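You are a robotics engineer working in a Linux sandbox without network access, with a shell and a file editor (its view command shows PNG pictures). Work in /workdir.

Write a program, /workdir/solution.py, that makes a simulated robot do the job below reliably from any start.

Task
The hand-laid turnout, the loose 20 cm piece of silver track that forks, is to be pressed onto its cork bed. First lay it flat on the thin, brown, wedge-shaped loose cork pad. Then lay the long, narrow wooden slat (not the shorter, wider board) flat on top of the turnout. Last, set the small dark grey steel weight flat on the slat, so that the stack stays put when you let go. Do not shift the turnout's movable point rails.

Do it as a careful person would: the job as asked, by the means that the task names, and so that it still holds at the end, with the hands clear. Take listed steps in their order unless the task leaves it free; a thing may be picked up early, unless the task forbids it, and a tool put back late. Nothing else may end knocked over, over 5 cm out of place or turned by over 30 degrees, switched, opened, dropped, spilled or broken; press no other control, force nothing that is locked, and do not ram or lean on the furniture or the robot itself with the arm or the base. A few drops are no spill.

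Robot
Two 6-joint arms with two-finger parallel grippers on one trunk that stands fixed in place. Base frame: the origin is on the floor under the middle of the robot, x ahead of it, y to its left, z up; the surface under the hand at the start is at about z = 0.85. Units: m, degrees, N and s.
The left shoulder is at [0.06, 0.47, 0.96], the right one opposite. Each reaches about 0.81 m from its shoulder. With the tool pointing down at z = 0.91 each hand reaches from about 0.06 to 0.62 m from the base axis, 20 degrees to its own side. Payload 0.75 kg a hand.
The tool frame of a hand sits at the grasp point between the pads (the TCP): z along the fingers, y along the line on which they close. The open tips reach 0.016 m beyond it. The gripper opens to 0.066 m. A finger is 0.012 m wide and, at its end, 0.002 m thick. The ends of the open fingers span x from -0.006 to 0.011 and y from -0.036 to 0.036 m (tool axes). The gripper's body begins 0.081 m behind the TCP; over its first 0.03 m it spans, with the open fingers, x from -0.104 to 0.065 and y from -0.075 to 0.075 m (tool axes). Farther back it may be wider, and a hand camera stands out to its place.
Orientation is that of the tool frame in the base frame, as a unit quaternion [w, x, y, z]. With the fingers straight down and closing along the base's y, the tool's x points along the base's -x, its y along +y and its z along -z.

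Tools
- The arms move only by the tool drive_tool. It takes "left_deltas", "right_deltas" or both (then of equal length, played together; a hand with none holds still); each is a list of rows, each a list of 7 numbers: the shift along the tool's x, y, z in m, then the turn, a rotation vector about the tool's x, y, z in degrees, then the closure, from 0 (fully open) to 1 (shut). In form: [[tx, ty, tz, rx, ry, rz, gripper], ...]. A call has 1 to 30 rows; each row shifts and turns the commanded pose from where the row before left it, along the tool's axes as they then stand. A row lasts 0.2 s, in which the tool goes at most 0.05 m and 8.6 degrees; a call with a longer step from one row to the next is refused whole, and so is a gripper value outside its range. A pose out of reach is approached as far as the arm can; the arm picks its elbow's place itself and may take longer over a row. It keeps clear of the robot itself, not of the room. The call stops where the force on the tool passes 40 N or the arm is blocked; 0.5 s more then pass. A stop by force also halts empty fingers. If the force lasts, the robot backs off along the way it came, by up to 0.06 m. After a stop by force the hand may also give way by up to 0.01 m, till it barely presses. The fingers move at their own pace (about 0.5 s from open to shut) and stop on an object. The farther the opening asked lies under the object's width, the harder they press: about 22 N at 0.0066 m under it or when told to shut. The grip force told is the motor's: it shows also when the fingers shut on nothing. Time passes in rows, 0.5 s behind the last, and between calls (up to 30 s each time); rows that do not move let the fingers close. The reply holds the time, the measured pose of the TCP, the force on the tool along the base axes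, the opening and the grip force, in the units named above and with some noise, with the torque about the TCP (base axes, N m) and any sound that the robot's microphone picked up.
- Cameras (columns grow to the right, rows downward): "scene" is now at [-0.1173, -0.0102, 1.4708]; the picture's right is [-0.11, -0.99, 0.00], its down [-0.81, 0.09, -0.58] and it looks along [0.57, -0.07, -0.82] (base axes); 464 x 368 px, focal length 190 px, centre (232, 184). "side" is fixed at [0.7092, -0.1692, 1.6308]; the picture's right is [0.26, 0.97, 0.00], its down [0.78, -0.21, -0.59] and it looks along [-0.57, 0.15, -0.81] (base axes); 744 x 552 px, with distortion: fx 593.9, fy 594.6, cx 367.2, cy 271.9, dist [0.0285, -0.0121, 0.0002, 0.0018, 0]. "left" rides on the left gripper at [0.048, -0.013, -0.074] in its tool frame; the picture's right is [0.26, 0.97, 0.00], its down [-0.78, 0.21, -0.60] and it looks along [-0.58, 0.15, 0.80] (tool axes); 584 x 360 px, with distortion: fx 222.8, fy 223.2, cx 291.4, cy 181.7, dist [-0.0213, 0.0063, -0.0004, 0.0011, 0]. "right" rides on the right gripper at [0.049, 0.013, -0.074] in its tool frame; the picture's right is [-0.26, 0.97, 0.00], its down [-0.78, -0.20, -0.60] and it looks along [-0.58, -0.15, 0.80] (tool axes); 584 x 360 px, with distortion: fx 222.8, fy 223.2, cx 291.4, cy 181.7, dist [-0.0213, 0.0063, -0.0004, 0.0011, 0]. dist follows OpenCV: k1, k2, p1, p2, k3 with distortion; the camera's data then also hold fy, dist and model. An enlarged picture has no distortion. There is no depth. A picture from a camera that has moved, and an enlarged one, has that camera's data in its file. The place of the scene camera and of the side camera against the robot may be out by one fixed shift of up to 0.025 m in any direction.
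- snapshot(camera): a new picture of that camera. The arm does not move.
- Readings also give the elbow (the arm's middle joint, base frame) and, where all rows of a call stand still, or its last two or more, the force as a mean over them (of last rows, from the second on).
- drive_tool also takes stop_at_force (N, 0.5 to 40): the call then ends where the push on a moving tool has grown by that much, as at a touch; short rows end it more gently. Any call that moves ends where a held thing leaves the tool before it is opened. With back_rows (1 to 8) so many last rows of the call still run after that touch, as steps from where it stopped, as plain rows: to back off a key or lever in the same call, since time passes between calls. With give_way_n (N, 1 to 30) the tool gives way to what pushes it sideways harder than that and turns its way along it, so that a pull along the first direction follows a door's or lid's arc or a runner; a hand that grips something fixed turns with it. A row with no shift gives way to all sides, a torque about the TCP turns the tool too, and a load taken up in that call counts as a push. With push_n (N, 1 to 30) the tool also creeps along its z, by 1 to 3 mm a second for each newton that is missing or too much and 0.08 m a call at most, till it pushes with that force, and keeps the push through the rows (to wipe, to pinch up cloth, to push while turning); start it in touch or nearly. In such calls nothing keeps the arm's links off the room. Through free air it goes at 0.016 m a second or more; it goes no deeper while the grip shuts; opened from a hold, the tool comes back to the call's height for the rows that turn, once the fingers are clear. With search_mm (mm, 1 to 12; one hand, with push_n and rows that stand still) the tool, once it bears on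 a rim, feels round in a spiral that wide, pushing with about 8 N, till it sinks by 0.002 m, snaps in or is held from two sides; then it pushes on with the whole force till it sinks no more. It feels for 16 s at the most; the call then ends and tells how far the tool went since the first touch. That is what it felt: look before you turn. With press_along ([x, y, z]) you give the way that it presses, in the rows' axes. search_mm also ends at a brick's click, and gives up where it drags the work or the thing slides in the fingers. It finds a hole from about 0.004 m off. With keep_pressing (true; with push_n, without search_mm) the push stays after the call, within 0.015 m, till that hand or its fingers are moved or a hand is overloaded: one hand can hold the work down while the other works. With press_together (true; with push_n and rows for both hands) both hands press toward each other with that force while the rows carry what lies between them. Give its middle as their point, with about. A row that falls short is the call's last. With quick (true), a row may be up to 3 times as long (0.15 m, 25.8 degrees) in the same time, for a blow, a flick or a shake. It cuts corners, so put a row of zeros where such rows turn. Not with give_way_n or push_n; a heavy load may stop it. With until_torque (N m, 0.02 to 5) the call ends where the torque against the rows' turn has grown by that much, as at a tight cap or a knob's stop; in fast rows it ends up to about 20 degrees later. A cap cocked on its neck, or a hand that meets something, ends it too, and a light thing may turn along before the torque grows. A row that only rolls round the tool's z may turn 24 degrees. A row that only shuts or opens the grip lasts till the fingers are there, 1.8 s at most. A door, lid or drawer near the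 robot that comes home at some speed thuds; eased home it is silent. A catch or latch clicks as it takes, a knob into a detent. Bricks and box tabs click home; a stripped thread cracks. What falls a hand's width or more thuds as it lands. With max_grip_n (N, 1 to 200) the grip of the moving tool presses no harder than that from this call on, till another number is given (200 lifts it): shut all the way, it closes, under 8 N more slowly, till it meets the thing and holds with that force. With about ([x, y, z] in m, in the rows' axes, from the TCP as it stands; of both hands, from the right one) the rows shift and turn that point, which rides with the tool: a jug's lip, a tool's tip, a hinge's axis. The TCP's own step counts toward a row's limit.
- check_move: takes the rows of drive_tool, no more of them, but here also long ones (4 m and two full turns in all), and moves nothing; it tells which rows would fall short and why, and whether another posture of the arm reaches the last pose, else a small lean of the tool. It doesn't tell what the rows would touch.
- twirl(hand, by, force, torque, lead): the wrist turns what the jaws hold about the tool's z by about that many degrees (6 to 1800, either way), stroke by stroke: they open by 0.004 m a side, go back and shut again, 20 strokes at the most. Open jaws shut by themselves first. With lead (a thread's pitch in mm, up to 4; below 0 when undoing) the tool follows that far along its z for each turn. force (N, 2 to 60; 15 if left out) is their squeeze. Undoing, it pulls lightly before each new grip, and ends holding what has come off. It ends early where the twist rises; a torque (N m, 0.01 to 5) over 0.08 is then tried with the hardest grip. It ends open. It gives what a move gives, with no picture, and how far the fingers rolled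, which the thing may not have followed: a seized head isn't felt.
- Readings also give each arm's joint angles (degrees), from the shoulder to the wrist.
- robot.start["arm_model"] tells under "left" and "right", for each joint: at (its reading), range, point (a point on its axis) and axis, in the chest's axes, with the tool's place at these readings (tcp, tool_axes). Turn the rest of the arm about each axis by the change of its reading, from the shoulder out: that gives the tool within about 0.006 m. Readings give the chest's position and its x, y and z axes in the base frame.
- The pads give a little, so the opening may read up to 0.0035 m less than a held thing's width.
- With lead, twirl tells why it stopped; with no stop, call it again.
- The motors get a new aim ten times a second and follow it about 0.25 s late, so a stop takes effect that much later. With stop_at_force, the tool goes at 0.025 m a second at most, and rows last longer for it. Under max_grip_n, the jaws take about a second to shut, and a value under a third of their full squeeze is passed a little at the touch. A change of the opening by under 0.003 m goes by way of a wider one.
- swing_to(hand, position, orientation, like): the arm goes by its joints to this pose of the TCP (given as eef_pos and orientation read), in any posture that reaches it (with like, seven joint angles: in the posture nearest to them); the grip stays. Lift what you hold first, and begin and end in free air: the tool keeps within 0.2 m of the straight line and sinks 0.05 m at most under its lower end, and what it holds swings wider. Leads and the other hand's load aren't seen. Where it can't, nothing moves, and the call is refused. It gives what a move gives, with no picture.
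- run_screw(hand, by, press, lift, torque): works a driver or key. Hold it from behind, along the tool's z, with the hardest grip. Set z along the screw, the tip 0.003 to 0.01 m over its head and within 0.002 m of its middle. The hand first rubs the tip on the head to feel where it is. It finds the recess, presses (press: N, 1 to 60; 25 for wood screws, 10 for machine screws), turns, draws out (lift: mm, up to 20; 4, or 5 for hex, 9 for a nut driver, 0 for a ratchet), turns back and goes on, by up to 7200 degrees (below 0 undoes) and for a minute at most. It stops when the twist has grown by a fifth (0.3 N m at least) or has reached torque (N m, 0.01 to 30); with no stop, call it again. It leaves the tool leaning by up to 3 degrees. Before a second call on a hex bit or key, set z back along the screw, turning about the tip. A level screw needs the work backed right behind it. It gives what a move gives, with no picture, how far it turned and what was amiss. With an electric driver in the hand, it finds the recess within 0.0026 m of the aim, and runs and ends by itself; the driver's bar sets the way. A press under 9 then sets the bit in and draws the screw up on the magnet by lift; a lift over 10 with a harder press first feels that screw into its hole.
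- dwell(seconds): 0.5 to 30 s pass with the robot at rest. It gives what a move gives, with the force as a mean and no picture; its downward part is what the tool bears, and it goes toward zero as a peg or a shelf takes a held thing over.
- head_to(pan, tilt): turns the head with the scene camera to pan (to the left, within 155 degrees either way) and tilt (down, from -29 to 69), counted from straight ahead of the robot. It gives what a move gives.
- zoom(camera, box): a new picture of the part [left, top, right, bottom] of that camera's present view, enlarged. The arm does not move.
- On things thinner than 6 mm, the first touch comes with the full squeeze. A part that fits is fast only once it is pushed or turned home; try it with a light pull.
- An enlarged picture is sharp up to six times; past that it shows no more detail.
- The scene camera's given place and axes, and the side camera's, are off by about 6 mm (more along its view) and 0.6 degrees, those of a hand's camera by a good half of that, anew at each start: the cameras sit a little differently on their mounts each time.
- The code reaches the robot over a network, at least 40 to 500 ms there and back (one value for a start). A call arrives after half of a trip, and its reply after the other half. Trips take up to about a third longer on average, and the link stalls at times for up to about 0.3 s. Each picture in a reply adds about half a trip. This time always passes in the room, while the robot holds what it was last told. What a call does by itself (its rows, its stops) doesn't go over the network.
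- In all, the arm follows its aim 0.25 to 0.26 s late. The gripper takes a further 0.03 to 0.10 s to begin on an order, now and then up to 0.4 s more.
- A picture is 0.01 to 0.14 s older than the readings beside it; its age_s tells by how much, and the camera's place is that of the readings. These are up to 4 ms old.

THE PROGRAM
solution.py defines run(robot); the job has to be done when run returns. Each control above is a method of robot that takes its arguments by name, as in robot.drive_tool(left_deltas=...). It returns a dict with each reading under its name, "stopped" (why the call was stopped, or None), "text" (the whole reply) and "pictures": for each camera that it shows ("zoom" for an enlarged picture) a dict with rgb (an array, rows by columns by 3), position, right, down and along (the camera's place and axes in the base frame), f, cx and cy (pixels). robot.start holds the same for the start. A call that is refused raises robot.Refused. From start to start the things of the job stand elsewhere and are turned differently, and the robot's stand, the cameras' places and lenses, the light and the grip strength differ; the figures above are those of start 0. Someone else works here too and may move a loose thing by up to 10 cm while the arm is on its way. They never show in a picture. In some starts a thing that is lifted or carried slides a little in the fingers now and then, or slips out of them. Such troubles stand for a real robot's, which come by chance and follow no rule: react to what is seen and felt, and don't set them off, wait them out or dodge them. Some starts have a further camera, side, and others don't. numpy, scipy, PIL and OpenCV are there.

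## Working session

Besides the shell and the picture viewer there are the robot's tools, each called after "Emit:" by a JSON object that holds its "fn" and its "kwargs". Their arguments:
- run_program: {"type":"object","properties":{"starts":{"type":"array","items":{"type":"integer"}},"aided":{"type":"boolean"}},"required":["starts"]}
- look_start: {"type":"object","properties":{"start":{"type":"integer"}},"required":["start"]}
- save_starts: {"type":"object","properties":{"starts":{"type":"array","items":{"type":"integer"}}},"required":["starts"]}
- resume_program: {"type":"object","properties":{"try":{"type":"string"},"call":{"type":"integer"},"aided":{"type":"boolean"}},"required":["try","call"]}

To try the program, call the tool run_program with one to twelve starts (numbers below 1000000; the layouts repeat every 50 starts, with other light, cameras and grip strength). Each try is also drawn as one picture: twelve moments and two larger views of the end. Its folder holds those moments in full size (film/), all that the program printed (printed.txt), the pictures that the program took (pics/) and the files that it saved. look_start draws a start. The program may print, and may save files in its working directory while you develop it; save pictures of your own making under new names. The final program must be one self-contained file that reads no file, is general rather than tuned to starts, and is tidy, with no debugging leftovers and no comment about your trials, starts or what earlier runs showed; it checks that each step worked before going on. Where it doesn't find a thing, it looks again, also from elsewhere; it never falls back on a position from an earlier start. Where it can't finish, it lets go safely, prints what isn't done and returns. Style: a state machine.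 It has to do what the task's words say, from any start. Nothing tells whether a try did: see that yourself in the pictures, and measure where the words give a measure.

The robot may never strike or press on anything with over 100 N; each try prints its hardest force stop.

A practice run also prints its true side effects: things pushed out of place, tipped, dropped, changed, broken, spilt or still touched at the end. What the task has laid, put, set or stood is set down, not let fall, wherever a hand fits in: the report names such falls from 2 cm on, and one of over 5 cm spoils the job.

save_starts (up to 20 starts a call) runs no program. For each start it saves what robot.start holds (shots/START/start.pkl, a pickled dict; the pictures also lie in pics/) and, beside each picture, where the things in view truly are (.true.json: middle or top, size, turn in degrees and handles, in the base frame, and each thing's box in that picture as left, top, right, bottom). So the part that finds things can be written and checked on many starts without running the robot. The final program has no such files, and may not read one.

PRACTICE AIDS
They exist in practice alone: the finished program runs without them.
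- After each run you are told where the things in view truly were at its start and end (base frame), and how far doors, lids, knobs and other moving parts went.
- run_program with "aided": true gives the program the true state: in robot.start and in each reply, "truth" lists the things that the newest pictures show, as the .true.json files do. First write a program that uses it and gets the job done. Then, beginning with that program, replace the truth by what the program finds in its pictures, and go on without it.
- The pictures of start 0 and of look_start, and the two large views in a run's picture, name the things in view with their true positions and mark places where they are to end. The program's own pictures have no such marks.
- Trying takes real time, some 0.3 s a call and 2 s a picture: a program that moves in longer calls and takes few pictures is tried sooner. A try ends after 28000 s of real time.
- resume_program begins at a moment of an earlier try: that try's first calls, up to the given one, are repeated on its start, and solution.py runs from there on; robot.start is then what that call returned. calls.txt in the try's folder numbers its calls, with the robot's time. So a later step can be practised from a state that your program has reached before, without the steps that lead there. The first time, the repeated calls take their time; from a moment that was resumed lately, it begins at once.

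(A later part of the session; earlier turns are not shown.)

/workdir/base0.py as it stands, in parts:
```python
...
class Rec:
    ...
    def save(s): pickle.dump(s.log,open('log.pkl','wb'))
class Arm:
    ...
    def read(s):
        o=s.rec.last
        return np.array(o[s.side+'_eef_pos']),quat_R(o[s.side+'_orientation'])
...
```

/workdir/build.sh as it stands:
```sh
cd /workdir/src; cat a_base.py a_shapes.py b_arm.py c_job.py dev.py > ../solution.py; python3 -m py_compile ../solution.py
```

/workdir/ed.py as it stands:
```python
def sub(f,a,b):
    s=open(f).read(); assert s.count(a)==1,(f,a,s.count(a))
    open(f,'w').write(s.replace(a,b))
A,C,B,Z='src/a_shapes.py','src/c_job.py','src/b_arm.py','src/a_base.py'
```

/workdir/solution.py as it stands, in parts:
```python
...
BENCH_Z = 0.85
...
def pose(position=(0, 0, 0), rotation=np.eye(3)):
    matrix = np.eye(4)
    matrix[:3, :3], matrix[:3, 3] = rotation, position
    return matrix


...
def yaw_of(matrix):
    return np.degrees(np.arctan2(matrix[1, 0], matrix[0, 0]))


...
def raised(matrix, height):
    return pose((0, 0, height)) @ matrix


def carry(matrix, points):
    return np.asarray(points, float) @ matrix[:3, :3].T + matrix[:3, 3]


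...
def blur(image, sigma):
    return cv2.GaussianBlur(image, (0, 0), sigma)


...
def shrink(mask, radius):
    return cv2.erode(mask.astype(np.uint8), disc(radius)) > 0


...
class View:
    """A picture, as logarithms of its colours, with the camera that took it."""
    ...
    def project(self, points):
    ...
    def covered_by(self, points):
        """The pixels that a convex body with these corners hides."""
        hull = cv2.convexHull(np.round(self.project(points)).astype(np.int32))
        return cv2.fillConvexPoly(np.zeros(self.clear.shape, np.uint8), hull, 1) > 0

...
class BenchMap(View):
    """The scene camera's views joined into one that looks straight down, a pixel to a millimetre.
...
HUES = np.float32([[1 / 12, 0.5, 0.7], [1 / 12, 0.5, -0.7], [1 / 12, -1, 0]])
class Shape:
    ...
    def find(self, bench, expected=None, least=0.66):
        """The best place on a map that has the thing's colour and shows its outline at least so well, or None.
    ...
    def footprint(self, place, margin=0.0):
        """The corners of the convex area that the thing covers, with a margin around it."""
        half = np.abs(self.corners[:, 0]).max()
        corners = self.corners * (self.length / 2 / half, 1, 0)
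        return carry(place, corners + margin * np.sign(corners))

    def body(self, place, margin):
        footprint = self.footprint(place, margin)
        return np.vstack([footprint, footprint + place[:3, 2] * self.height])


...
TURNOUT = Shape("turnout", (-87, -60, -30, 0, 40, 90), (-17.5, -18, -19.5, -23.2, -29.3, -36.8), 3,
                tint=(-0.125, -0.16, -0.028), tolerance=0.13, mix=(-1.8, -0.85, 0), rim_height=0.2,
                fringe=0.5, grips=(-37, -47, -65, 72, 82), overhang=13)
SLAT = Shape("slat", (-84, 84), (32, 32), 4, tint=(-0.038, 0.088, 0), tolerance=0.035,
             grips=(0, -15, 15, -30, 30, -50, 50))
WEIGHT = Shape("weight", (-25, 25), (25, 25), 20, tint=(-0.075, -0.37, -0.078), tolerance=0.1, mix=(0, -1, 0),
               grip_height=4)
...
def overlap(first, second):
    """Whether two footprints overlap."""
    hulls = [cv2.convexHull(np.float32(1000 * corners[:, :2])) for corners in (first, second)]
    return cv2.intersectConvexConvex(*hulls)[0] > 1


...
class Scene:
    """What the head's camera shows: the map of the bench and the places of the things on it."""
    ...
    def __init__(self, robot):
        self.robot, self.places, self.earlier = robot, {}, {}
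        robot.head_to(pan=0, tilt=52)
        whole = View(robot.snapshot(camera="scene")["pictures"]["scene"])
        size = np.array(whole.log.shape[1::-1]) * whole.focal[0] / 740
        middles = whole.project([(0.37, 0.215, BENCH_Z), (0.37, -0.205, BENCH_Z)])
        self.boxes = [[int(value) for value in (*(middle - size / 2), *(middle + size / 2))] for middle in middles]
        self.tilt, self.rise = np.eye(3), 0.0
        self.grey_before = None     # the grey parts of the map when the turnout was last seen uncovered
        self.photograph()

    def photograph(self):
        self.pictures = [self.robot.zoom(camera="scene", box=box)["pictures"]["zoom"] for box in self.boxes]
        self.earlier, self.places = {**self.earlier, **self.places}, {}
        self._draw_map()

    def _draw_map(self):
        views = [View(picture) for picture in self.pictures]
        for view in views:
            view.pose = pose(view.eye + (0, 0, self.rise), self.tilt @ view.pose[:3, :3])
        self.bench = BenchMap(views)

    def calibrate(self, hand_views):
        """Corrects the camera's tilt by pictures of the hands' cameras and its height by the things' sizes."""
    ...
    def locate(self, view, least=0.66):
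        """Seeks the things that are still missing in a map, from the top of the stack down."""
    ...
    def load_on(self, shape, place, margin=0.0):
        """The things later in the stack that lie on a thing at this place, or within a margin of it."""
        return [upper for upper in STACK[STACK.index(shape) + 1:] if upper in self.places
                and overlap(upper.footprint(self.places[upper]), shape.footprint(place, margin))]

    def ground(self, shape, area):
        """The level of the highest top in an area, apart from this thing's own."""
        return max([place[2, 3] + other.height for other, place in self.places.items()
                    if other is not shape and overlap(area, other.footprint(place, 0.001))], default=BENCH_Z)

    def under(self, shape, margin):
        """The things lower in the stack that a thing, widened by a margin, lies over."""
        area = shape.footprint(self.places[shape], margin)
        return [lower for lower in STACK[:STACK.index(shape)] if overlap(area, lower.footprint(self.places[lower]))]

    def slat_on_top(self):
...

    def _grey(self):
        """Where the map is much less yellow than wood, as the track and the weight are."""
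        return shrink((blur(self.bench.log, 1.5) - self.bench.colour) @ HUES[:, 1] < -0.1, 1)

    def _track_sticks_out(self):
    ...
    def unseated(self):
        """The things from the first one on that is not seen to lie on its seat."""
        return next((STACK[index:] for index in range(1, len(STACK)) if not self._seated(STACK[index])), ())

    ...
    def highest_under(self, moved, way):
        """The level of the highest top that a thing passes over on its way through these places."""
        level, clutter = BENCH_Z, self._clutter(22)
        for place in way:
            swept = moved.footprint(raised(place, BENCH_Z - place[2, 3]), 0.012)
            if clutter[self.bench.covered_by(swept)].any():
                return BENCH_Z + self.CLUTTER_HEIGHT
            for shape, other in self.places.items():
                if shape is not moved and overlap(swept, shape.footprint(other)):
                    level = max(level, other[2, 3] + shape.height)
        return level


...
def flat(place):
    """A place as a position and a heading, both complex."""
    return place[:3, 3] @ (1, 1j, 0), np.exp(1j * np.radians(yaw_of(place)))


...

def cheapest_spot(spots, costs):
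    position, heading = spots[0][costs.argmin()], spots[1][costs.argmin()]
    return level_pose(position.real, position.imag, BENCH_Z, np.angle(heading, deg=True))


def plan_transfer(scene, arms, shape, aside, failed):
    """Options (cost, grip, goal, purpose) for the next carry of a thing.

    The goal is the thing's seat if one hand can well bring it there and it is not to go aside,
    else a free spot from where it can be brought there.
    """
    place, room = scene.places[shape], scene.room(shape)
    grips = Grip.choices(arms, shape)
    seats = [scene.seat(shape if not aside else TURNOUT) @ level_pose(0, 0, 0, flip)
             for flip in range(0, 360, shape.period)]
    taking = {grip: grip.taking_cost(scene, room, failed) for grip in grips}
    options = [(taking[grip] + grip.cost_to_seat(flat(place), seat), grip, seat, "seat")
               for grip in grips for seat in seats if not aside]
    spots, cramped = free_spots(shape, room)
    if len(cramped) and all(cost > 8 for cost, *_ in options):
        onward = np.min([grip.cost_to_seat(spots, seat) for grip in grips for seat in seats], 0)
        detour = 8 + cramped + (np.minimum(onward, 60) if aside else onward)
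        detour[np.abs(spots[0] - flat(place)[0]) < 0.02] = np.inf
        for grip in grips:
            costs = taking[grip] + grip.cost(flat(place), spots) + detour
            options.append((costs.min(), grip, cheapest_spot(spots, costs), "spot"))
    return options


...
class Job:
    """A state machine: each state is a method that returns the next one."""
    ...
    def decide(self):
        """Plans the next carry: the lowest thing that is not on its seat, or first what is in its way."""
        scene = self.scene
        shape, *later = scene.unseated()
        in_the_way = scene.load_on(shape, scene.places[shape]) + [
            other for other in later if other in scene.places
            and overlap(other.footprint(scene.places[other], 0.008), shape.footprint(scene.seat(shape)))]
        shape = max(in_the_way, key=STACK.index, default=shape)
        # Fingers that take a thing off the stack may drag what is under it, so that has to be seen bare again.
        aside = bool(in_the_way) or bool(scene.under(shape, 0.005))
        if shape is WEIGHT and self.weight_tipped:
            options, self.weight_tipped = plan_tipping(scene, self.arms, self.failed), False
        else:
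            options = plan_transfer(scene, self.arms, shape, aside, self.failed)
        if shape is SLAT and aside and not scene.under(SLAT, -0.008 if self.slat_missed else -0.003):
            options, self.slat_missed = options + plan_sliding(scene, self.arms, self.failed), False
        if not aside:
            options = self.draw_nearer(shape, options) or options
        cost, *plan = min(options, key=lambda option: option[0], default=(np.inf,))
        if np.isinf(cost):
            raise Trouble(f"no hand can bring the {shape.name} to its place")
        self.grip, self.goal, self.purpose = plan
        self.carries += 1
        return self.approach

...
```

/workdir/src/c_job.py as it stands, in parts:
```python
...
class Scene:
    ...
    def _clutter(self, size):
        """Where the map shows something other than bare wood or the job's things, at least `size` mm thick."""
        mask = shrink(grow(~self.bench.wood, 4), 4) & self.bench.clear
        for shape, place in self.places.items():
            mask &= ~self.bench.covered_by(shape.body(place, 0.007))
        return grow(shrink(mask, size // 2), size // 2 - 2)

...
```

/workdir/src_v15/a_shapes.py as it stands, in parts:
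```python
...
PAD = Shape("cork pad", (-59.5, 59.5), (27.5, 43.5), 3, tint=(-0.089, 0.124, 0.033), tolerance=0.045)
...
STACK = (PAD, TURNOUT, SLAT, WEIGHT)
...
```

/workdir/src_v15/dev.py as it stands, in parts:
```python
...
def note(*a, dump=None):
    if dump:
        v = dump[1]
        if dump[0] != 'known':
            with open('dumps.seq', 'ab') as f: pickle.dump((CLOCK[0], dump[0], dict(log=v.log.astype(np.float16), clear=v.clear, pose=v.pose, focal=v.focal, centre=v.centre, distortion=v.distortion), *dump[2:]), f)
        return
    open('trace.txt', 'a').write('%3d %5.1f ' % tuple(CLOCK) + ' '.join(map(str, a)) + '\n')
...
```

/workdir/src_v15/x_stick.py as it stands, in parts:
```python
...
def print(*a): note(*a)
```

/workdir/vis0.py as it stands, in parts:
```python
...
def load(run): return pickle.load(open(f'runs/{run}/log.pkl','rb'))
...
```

```bash
cd /workdir && python3 - <<'E'
from PIL import Image, ImageDraw
d='runs/071_start1304/pics/'
names=['134_left','162_right','268_right','293_right','323_right','351_right','379_right','405_right','423_right']
S=Image.new('RGB',(520*3,440*3))
for i,n in enumerate(names):
    a=Image.open(d+n+'.png').convert('RGB').crop((130,0,455,275)).resize((520,440),Image.BICUBIC); ImageDraw.Draw(a).text((5,5),n,fill=(255,255,0))
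    S.paste(a,(520*(i%3),440*(i//3)))
S.save('v_1304a.png')
import glob
z=sorted(glob.glob('runs/071_start1315/pics/*_zoom.png')); print([f[-12:-9] for f in z][:26])
E
sed -n '276,298p;408,431p;440,466p' runs/071_start1304/trace.txt | cut -c11-130
```

```text
['005', '006', '007', '009', '019', '021', '050', '051', '084', '085', '117', '118', '143', '144', '171', '172', '202', '203', '243', '244', '268', '269', '292', '293', '316', '317']
approach
   look [ 0.18  0.32 -0.02] [0.11 0.01 0.1 ] False
   confirm turnout [-0.52  0.   -0.04] score 0.81
   look [-0.18 -0.21 -0.42] [ 0.   -0.09  0.  ] False
   confirm turnout [ 0.15 -0.15  0.  ] score 0.77
   settle [  0.52   1.06 -13.7 ] [-0.07 -0.01  0.02]
   settle [ 0.02 -0.45 -6.59] [ 0.05 -0.03 -0.2 ]
grasp
   footing [-8.38 -0.24 -0.  ] [0. 3.]
   down 4.4 [-1.24 -1.04  1.25] [-0.52  0.25  0.18]
   rub 0.2 0.4
   down -0.4 [-1.24 -0.74  0.95] [-0.52  0.35  0.06]
   rub 0.0 -0.9
   down -1.4 [-0.23 -0.25  0.68] [-0.16  0.01 -0.04]
   rub 0.0 -0.0
   down -2.4 [ 0.27 -0.45  0.69] [-0.05  0.   -0.16]
   rub 0.1 0.2
   down -3.4 [ 0.57 -0.95  0.68] [-0.16  0.01 -0.04]
   rub 0.1 -1.0
   pinch 7 18.8 4.3
   squeeze 18.1 26.5
   grasped [ 0.98  0.95 -0.08] [ 0.3  -0.11 -0.27]
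TROUBLE right arm: stopped in row 6 (right hand): the held thing left the tool; the commanded pose is now the measured o
approach
   look [0.08 0.36 0.28] [-0.11 -0.04 -0.15] False
   confirm turnout [-0.9   0.15 -0.08] score 0.80
   look [-0.2  -0.31 -0.11] [-0.02 -0.02  0.16] False
   confirm turnout [ 0.45  0.82 -1.06] score 0.76
   settle [ -1.02   0.21 -14.52] [-0.25  0.   -0.22]
   settle [ 0.1   1.03 -8.98] [0.21 0.04 0.25]
grasp
   footing [-8.38 -0.24 -0.  ] [0. 3.]
   down 6.0 [ 0.1  -0.73  5.89] [-0.09 -0.04 -0.26]
   down 3.9 [-0.41 -0.54  1.06] [-0.56  0.17 -0.28]
   rub 0.1 -0.4
   down -0.3 [0.18 0.15 0.62] [ 0.27 -0.47 -0.02]
   rub 0.0 -0.4
   down -1.3 [0.41 0.66 0.54] [ 0.37  0.09 -0.29]
   rub 0.1 0.5
   down -2.3 [ 0.4  -0.44  1.02] [ 0.14  0.08 -0.29]
   rub 0.1 -0.5
   down -3.3 [ 0.79 -0.35  0.9 ] [ 0.03 -0.14 -0.04]
   rub 0.1 -0.6
   pinch 7 19.1 6.3
   squeeze 18.3 24.9
   grasped [1.31 1.95 0.06] [ 0.73 -0.35 -0.26]
TROUBLE right arm: stopped in row 5 (right hand): the held thing left the tool; the commanded pose is now the measured o
approach
   look [0.01 0.13 0.08] [-0.03 -0.05 -0.03] False
   confirm turnout [-1.2   0.68 -0.3 ] score 0.78
   look [-0.11  0.1  -0.2 ] [ 0.01  0.02 -0.05] False
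   confirm turnout [0.22 0.3  0.04] score 0.77
   settle [ -0.77   0.22 -13.81] [-0.21 -0.09  0.02]
   settle [ -0.56   0.03 -10.29] [ 0.02 -0.07  0.02]
grasp
   footing [-8.38 -0.24 -0.  ] [0. 3.]
   down 6.9 [-0.35  0.36  6.49] [-0.02  0.07 -0.03]
   down 4.2 [-0.55  1.16  4.1 ] [ 0.1  -0.03 -0.03]
   down 2.7 [-0.36 -0.15  1.  ] [-0.02  0.07 -0.05]
   rub 0.1 -0.0
   down -0.3 [ 0.34 -1.26  0.59] [-0.16  0.17  0.07]
   rub 0.0 -0.2
   down -1.3 [ 0.34 -1.16  0.79] [-0.15  0.06  0.08]
   rub 0.0 -0.7
   down -2.3 [ 0.44 -0.77  0.69] [-0.13 -0.04  0.2 ]
   rub 0.1 -0.5
   down -3.3 [ 0.74 -1.17  0.71] [ 0.11 -0.15 -0.03]
   rub 0.5 -0.0
   pinch 7 19.1 7.0
   squeeze 18.0 23.9
   grasped [ 0.45  0.83 -0.17] [ 0.37 -0.35 -0.02]
   look [0.13 0.06 0.27] [ 0.02  0.07 -0.  ] False
transport
TROUBLE right arm: stopped in row 5 (right hand): the held thing left the tool; the commanded pose is now the measured o
```

View /workdir/v_1304a.png

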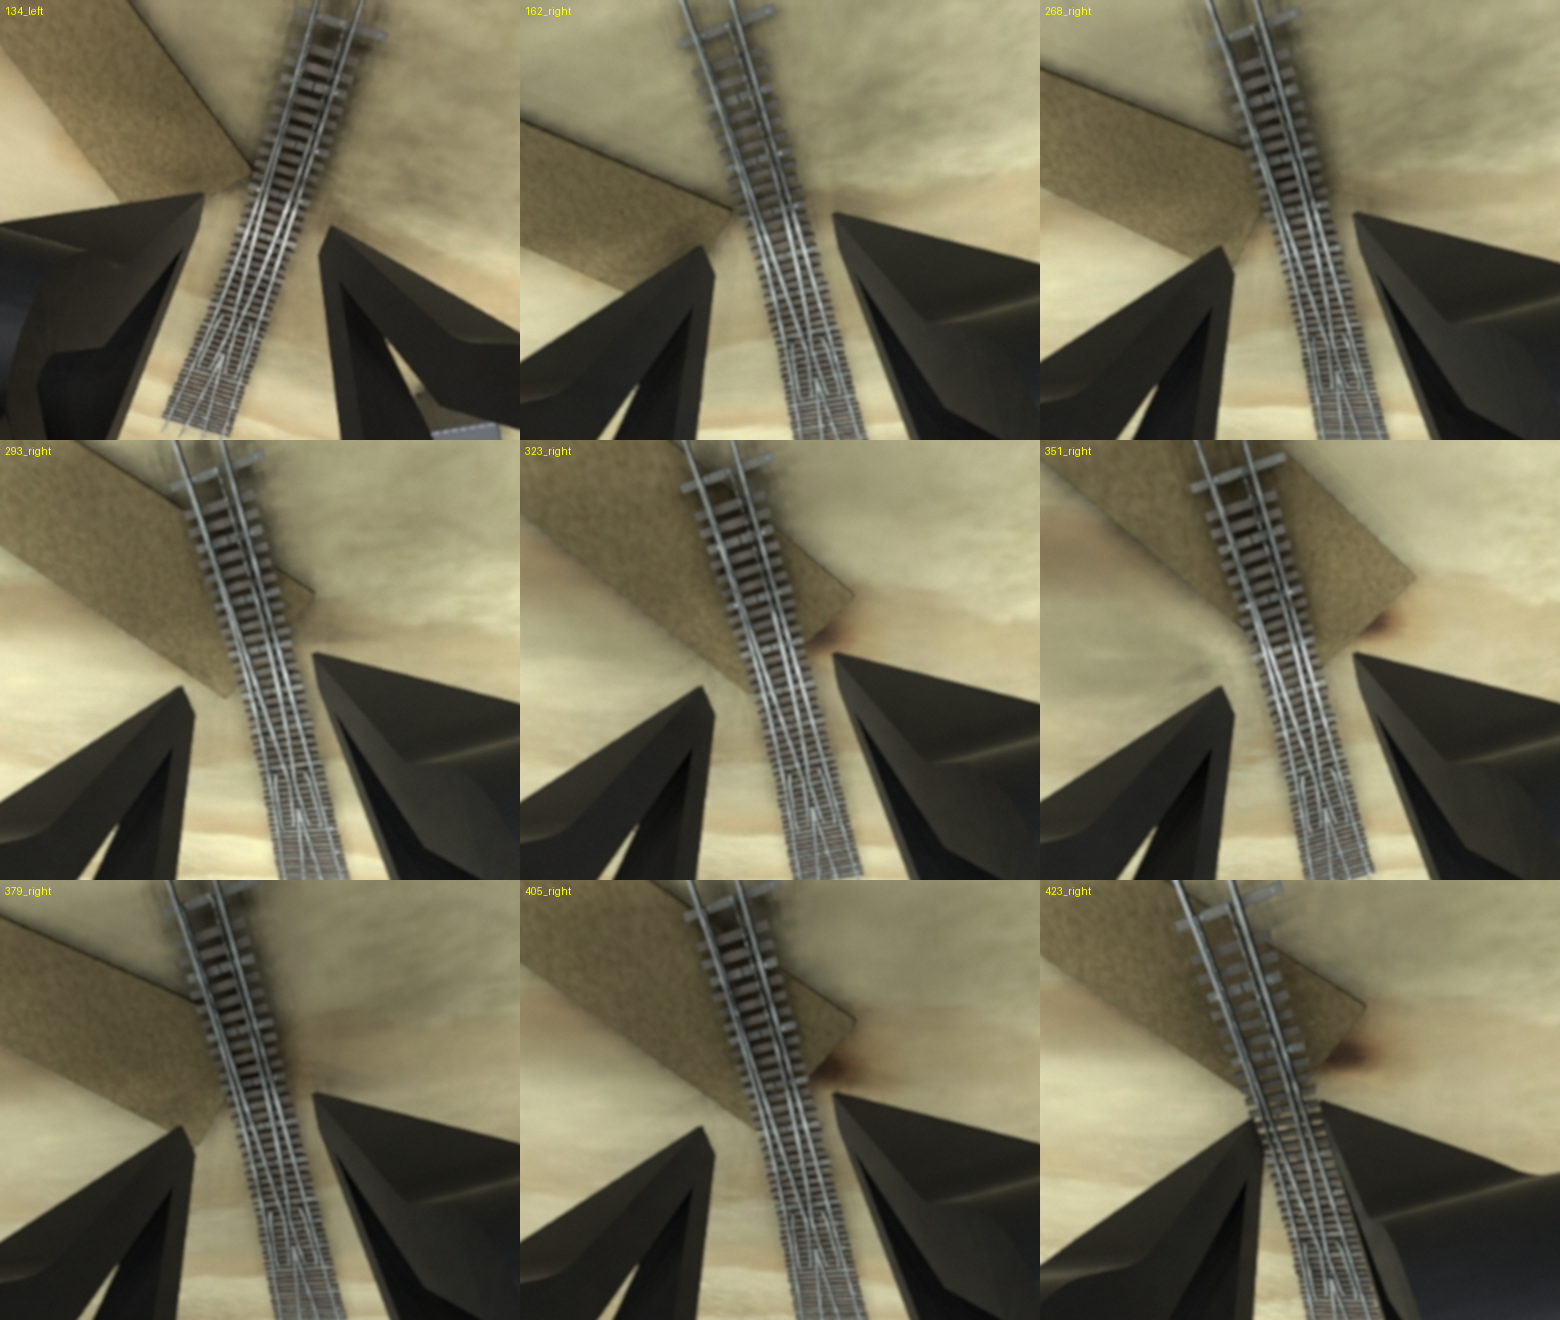

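```bash
cd /workdir && ls runs/071_start1315/pics | grep -E '^(20|21)[0-9]_.*png' | tr '\n' ' '; python3 - <<'E'
from PIL import Image, ImageDraw
import glob
d='runs/071_start1315/pics/'
fs=[f for f in sorted(glob.glob(d+'*.png')) if '202'<=f.split('/')[-1][:3]<='215'][:6]
S=Image.new('RGB',(584*3,368*2))
for i,f in enumerate(fs):
    a=Image.open(f).convert('RGB'); ImageDraw.Draw(a).text((5,5),f.split('/')[-1],fill=(255,255,0))
    S.paste(a,(584*(i%3),368*(i//3)))
S.save('v_1315a.png')
E
```

```text
202_zoom.png 203_zoom.png 205_left.png 207_left.png 209_left.png 213_scene.png 215_left.png 217_left.png 
```

View /workdir/v_1315a.png

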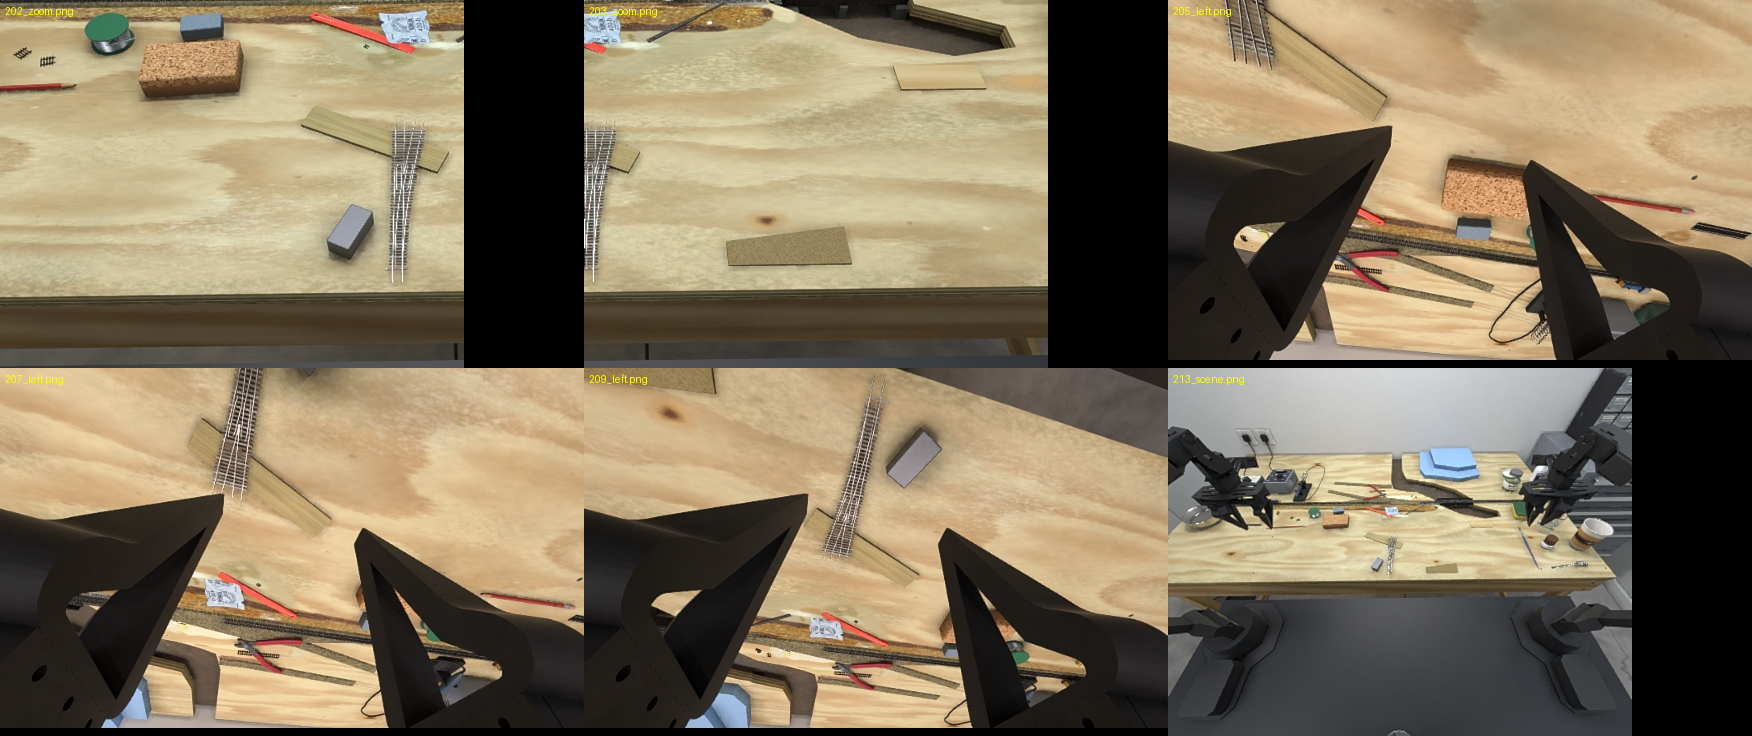

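```bash
cd /workdir && python3 - <<'E'
from ed import *
sub(C,'''                and overlap(upper.footprint(self.places[upper]), shape.footprint(place, margin))]
''','''                and overlap(upper.footprint(self.places[upper]), shape.footprint(place, margin))
                and not (shape is TURNOUT and upper is SLAT and self._track_on_slat(place))]

    def _track_on_slat(self, place):
        """Whether the turnout at this place shows where it crosses the slat, and thus is the upper one."""
        crossing = self.bench.covered_by(SLAT.footprint(self.places[SLAT] @ SLAT.face, -0.002))
        crossing &= self.bench.covered_by(carry(place, TURNOUT.corners))
        if WEIGHT in self.places:
            crossing &= ~self.bench.covered_by(WEIGHT.body(self.places[WEIGHT], 0.004))
        note('   crossing', crossing.sum(), np.median(self._yellowness()[crossing]) if crossing.any() else None)
        return crossing.sum() > 20 and np.median(self._yellowness()[crossing]) < -0.02
''')
sub(C,'''    def _grey(self):
        """Where the map is much less yellow than wood, as the track and the weight are."""
        return shrink((blur(self.bench.log, 1.5) - self.bench.colour) @ HUES[:, 1] < -0.1, 1)
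''','''    def _yellowness(self):
        return (blur(self.bench.log, 1.5) - self.bench.colour) @ HUES[:, 1]

    def _grey(self):
        """Where the map is much less yellow than wood, as the track and the weight are."""
        return shrink(self._yellowness() < -0.1, 1)
''')
sub(C,'''        for place in way:
            swept = moved.footprint(raised(place, BENCH_Z - place[2, 3]), 0.012)
''','''        for index, place in enumerate(way):     # what only lies beside its start is no reason to lift it high
            swept = moved.footprint(raised(place, BENCH_Z - place[2, 3]), min(0.003 * (index + 1), 0.012))
''')
sub(C,'''def cheapest_spot(spots, costs):''','''def beside_weight(scene, shape, positions, headings):
    """What it costs to lay a thin thing near the weight: it has to be lifted high there and may slip onto it."""
    if shape is WEIGHT or WEIGHT not in scene.places:
        return 0
    weight = (flat(scene.places[WEIGHT])[0] - positions) / headings
    distance = np.hypot(np.maximum(np.abs(weight.real) - shape.length / 2, 0), weight.imag)
    return (np.maximum(0.085 - distance, 0) / 0.01) ** 2


def cheapest_spot(spots, costs):''')
sub(C,'''        detour = 8 + cramped + (np.minimum(onward, 60) if aside else onward)
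''','''        detour = 8 + cramped + beside_weight(scene, shape, *spots) + (np.minimum(onward, 60) if aside else onward)
''')
sub(C,'''    def _draw_map(self):
        views = [View(picture) for picture in self.pictures]
        for view in views:
            view.pose = pose(view.eye + (0, 0, self.rise), self.tilt @ view.pose[:3, :3])
        self.bench = BenchMap(views)
''','''    def _view(self, picture):
        view = View(picture)
        view.pose = pose(view.eye + (0, 0, self.rise), self.tilt @ view.pose[:3, :3])
        return view

    def _draw_map(self):
        self.bench = BenchMap([self._view(picture) for picture in self.pictures])

    def gauge_points(self):
        """Measures in an enlarged picture how far the throw bar, which moves the point rails, stands out."""
        frame = self.places[TURNOUT] @ pose((-0.08, 0, 0.001))
        whole = self._view(self.whole)
        middle, size = whole.project(frame[:3, 3]), np.array(whole.log.shape[1::-1]) / 6
        box = [int(value) for value in (*(middle - size / 2), *(middle + size / 2))]
        view = self._view(self.robot.zoom(camera="scene", box=box)["pictures"]["zoom"])
        note(dump=('points', view, 'turnout', frame))
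''')
sub(C,'''        whole = View(robot.snapshot(camera="scene")["pictures"]["scene"])
''','''        self.whole = robot.snapshot(camera="scene")["pictures"]["scene"]
        whole = View(self.whole)
''')
sub(C,'''        shape, *later = scene.unseated()
''','''        if not scene.load_on(TURNOUT, scene.places[TURNOUT]):
            scene.gauge_points()
        shape, *later = scene.unseated()
''')
E
sh build.sh; cat > t91.py <<'E'
# offline: scene and plans from the pictures of a try
import sys,json,glob,pickle,numpy as np
from PIL import Image
import solution as S
S.note=lambda *a,dump=None: print(*a) if a and (a[0] in('PLAN','   crossing')) else None
def pic(f):
    j=json.load(open(f[:-4]+'.json')); j['rgb']=np.array(Image.open(f).convert('RGB')); return j
def setup(d,layout):
    st=pickle.load(open(f'shots/{layout}/start.pkl','rb'))
    Z=sorted(glob.glob(f'runs/{d}/pics/*_zoom.png'))
    class R:
        start=st; Refused=KeyError; q=Z[:2]
        def head_to(s,**k): pass
        def snapshot(s,camera): return {'pictures':{'scene':pic(f'runs/{d}/pics/004_scene.png')}}
        def zoom(s,**k): return {'pictures':{'zoom':pic(s.q.pop(0))}}
    r=R(); job=S.Job(r); job.scene=S.Scene(r); job.scene.gauge_points=lambda:None
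    job.scene.calibrate([])
    def at(n):
        i=[z.split('/')[-1][:3] for z in Z].index(n); r.q=Z[i:i+2]; job.scene.photograph(); job.scene.locate(job.scene.bench)
        print(n,{k.name:(np.round(v[:2,3],3).tolist(),round(S.yaw_of(v))) for k,v in job.scene.places.items()})
    return job,at
if __name__=='__main__':
    job,at=setup('067_start1316',16)
    for n in ('019','056','165','192','310','371'):
        at(n)
        if job.scene.unseated(): job.decide()
    job,at=setup('071_start1315',15)
    at('171'); at('202')
    job.scene.places[S.TURNOUT]=S.TURNOUT.find(job.scene.bench); print(job.scene.places[S.TURNOUT]); job.decide()
E
python3 t91.py
```

```text
019 {'weight': ([0.472, 0.171], 102), 'slat': ([0.448, 0.272], 17), 'turnout': ([0.398, 0.102], 19), 'cork pad': ([0.359, -0.168], 45)}
PLAN turnout left offset -0.037 flip 180 pitch 0 spot [0.34 0.04 0.85] 75 cost 9.1 
056 {'weight': ([0.322, 0.013], 60), 'slat': ([0.448, 0.272], 17), 'turnout': ([0.398, 0.102], 19), 'cork pad': ([0.359, -0.168], 45)}
PLAN turnout left offset -0.037 flip 180 pitch 0 spot [0.38 0.04 0.85] 90 cost 42.6 
165 {'weight': ([0.322, 0.013], 60), 'slat': ([0.448, 0.272], 17), 'turnout': ([0.364, -0.162], 44), 'cork pad': ([0.359, -0.168], 45)}
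PLAN slat left offset 0.0 flip 0 pitch 8 spot [0.4  0.01 0.85] -90 cost 16.0 
192 {'weight': ([0.322, 0.013], 60), 'slat': ([0.429, 0.192], 168), 'turnout': ([0.364, -0.162], 44), 'cork pad': ([0.359, -0.168], 45)}
PLAN slat left offset 0.0 flip 180 pitch 8 spot [0.4  0.01 0.85] 90 cost 15.9 
   crossing 4065 0.08976889
   crossing 4065 0.08976889
310 {'weight': ([0.322, 0.013], 60), 'slat': ([0.364, -0.163], 44), 'turnout': ([0.364, -0.162], 44), 'cork pad': ([0.359, -0.168], 45)}
   crossing 4065 0.08976889
   crossing 4065 0.08976889
   crossing 4065 0.08976889
PLAN weight right offset 0.0 flip 0 pitch 0 seat [ 0.36 -0.16  0.86] 44 cost 0.4 
   crossing 2397 0.09472728
   crossing 2397 0.09472728
371 {'weight': ([0.363, -0.161], 44), 'slat': ([0.364, -0.163], 44), 'turnout': ([0.364, -0.162], 44), 'cork pad': ([0.359, -0.168], 45)}
   crossing 2397 0.09472728
171 {'weight': ([0.296, 0.085], 154), 'slat': ([0.427, 0.069], 66), 'turnout': ([0.415, -0.103], -3), 'cork pad': ([0.281, -0.157], -85)}
   crossing 1101 -0.14956617
202 {'weight': ([0.296, 0.085], 154), 'slat': ([0.427, 0.069], 66), 'turnout': ([0.344, 0.037], -2), 'cork pad': ([0.281, -0.157], -85)}
[[ 1.    0.03  0.    0.34]
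 [-0.03  1.    0.    0.04]
 [ 0.    0.    1.    0.85]
 [ 0.    0.    0.    1.  ]]
   crossing 1101 -0.14956617
   crossing 1101 -0.14956617
   crossing 1101 -0.14956617
PLAN turnout right offset -0.037 flip 180 pitch 0 seat [ 0.28 -0.16  0.85] -85 cost 8.0 
```

```bash
cd /workdir && python3 - <<'E'
from ed import *
s=open(C).read()
a=s.index('def beside_weight'); b=s.index('def cheapest_spot')
s=s[:a]+'''def distance_to_line(points, first, last):
    """How far points are from the straight line between two others, all complex."""
    share = np.clip(((points - first) / (last - first + 1e-9)).real, 0, 1)
    return np.abs(points - first - share * (last - first))


def hindrance(scene, shape, positions, headings):
    """What it costs that flat places lie on the way of a thing that comes first, or beside the weight.

    Beside the weight a thin thing has to be lifted high, and it may slip onto it.
    """
    cost = 0
    for other in scene.unseated():
        if STACK.index(other) < STACK.index(shape) and other in scene.places:
            distance = distance_to_line(positions, flat(scene.places[other])[0], flat(scene.places[PAD])[0])
            cost = np.maximum(cost, (np.maximum(0.15 - distance, 0) / 0.025) ** 2)
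    if shape is not WEIGHT and WEIGHT in scene.places:
        half = headings * shape.length / 2
        distance = distance_to_line(flat(scene.places[WEIGHT])[0], positions - half, positions + half)
        cost = cost + (np.maximum(0.085 - distance, 0) / 0.01) ** 2
    return cost


'''+s[b:]
open(C,'w').write(s)
sub(C,'beside_weight(scene, shape, *spots) + (np.minimum(onward, 60) if aside else onward)','hindrance(scene, shape, *spots) + (np.minimum(onward, 12) if aside else onward)')
E
sh build.sh; cat > t92.py <<'E'
from t91 import *
job,at=setup('067_start1316',16)
at('019'); sc=job.scene
sc.places[S.WEIGHT]=S.pose((0,-0.004,0))@sc.places[S.WEIGHT]
for i in range(9):
    if not sc.unseated(): break
    sc.grey_before=None; sc._track_on_slat=lambda p:False
    if i==0: c8,c22=sc._clutter(8),sc._clutter(22); sc._clutter=lambda n:(c8 if n==8 else c22).copy()
    job.decide(); sc.places[job.grip.shape]=job.goal
E
python3 t92.py
```

```text
019 {'weight': ([0.472, 0.171], 102), 'slat': ([0.448, 0.272], 17), 'turnout': ([0.398, 0.102], 19), 'cork pad': ([0.359, -0.168], 45)}
PLAN weight left offset 0.0 flip 180 pitch 0 spot [0.31 0.01 0.85] 75 cost 19.2 
PLAN turnout left offset -0.037 flip 0 pitch 0 spot [0.38 0.03 0.85] 45 cost 33.2 
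PLAN turnout right offset -0.037 flip 0 pitch 0 seat [ 0.36 -0.17  0.85] 45 cost 2.1 
PLAN slat left offset 0.0 flip 0 pitch 8 spot [0.4  0.01 0.85] -90 cost 14.8 
PLAN slat right offset 0.0 flip 180 pitch 16 seat [ 0.36 -0.17  0.86] -135 cost 4.2 
PLAN weight right offset 0.0 flip 0 pitch 0 seat [ 0.36 -0.17  0.86] 45 cost 0.2 
```

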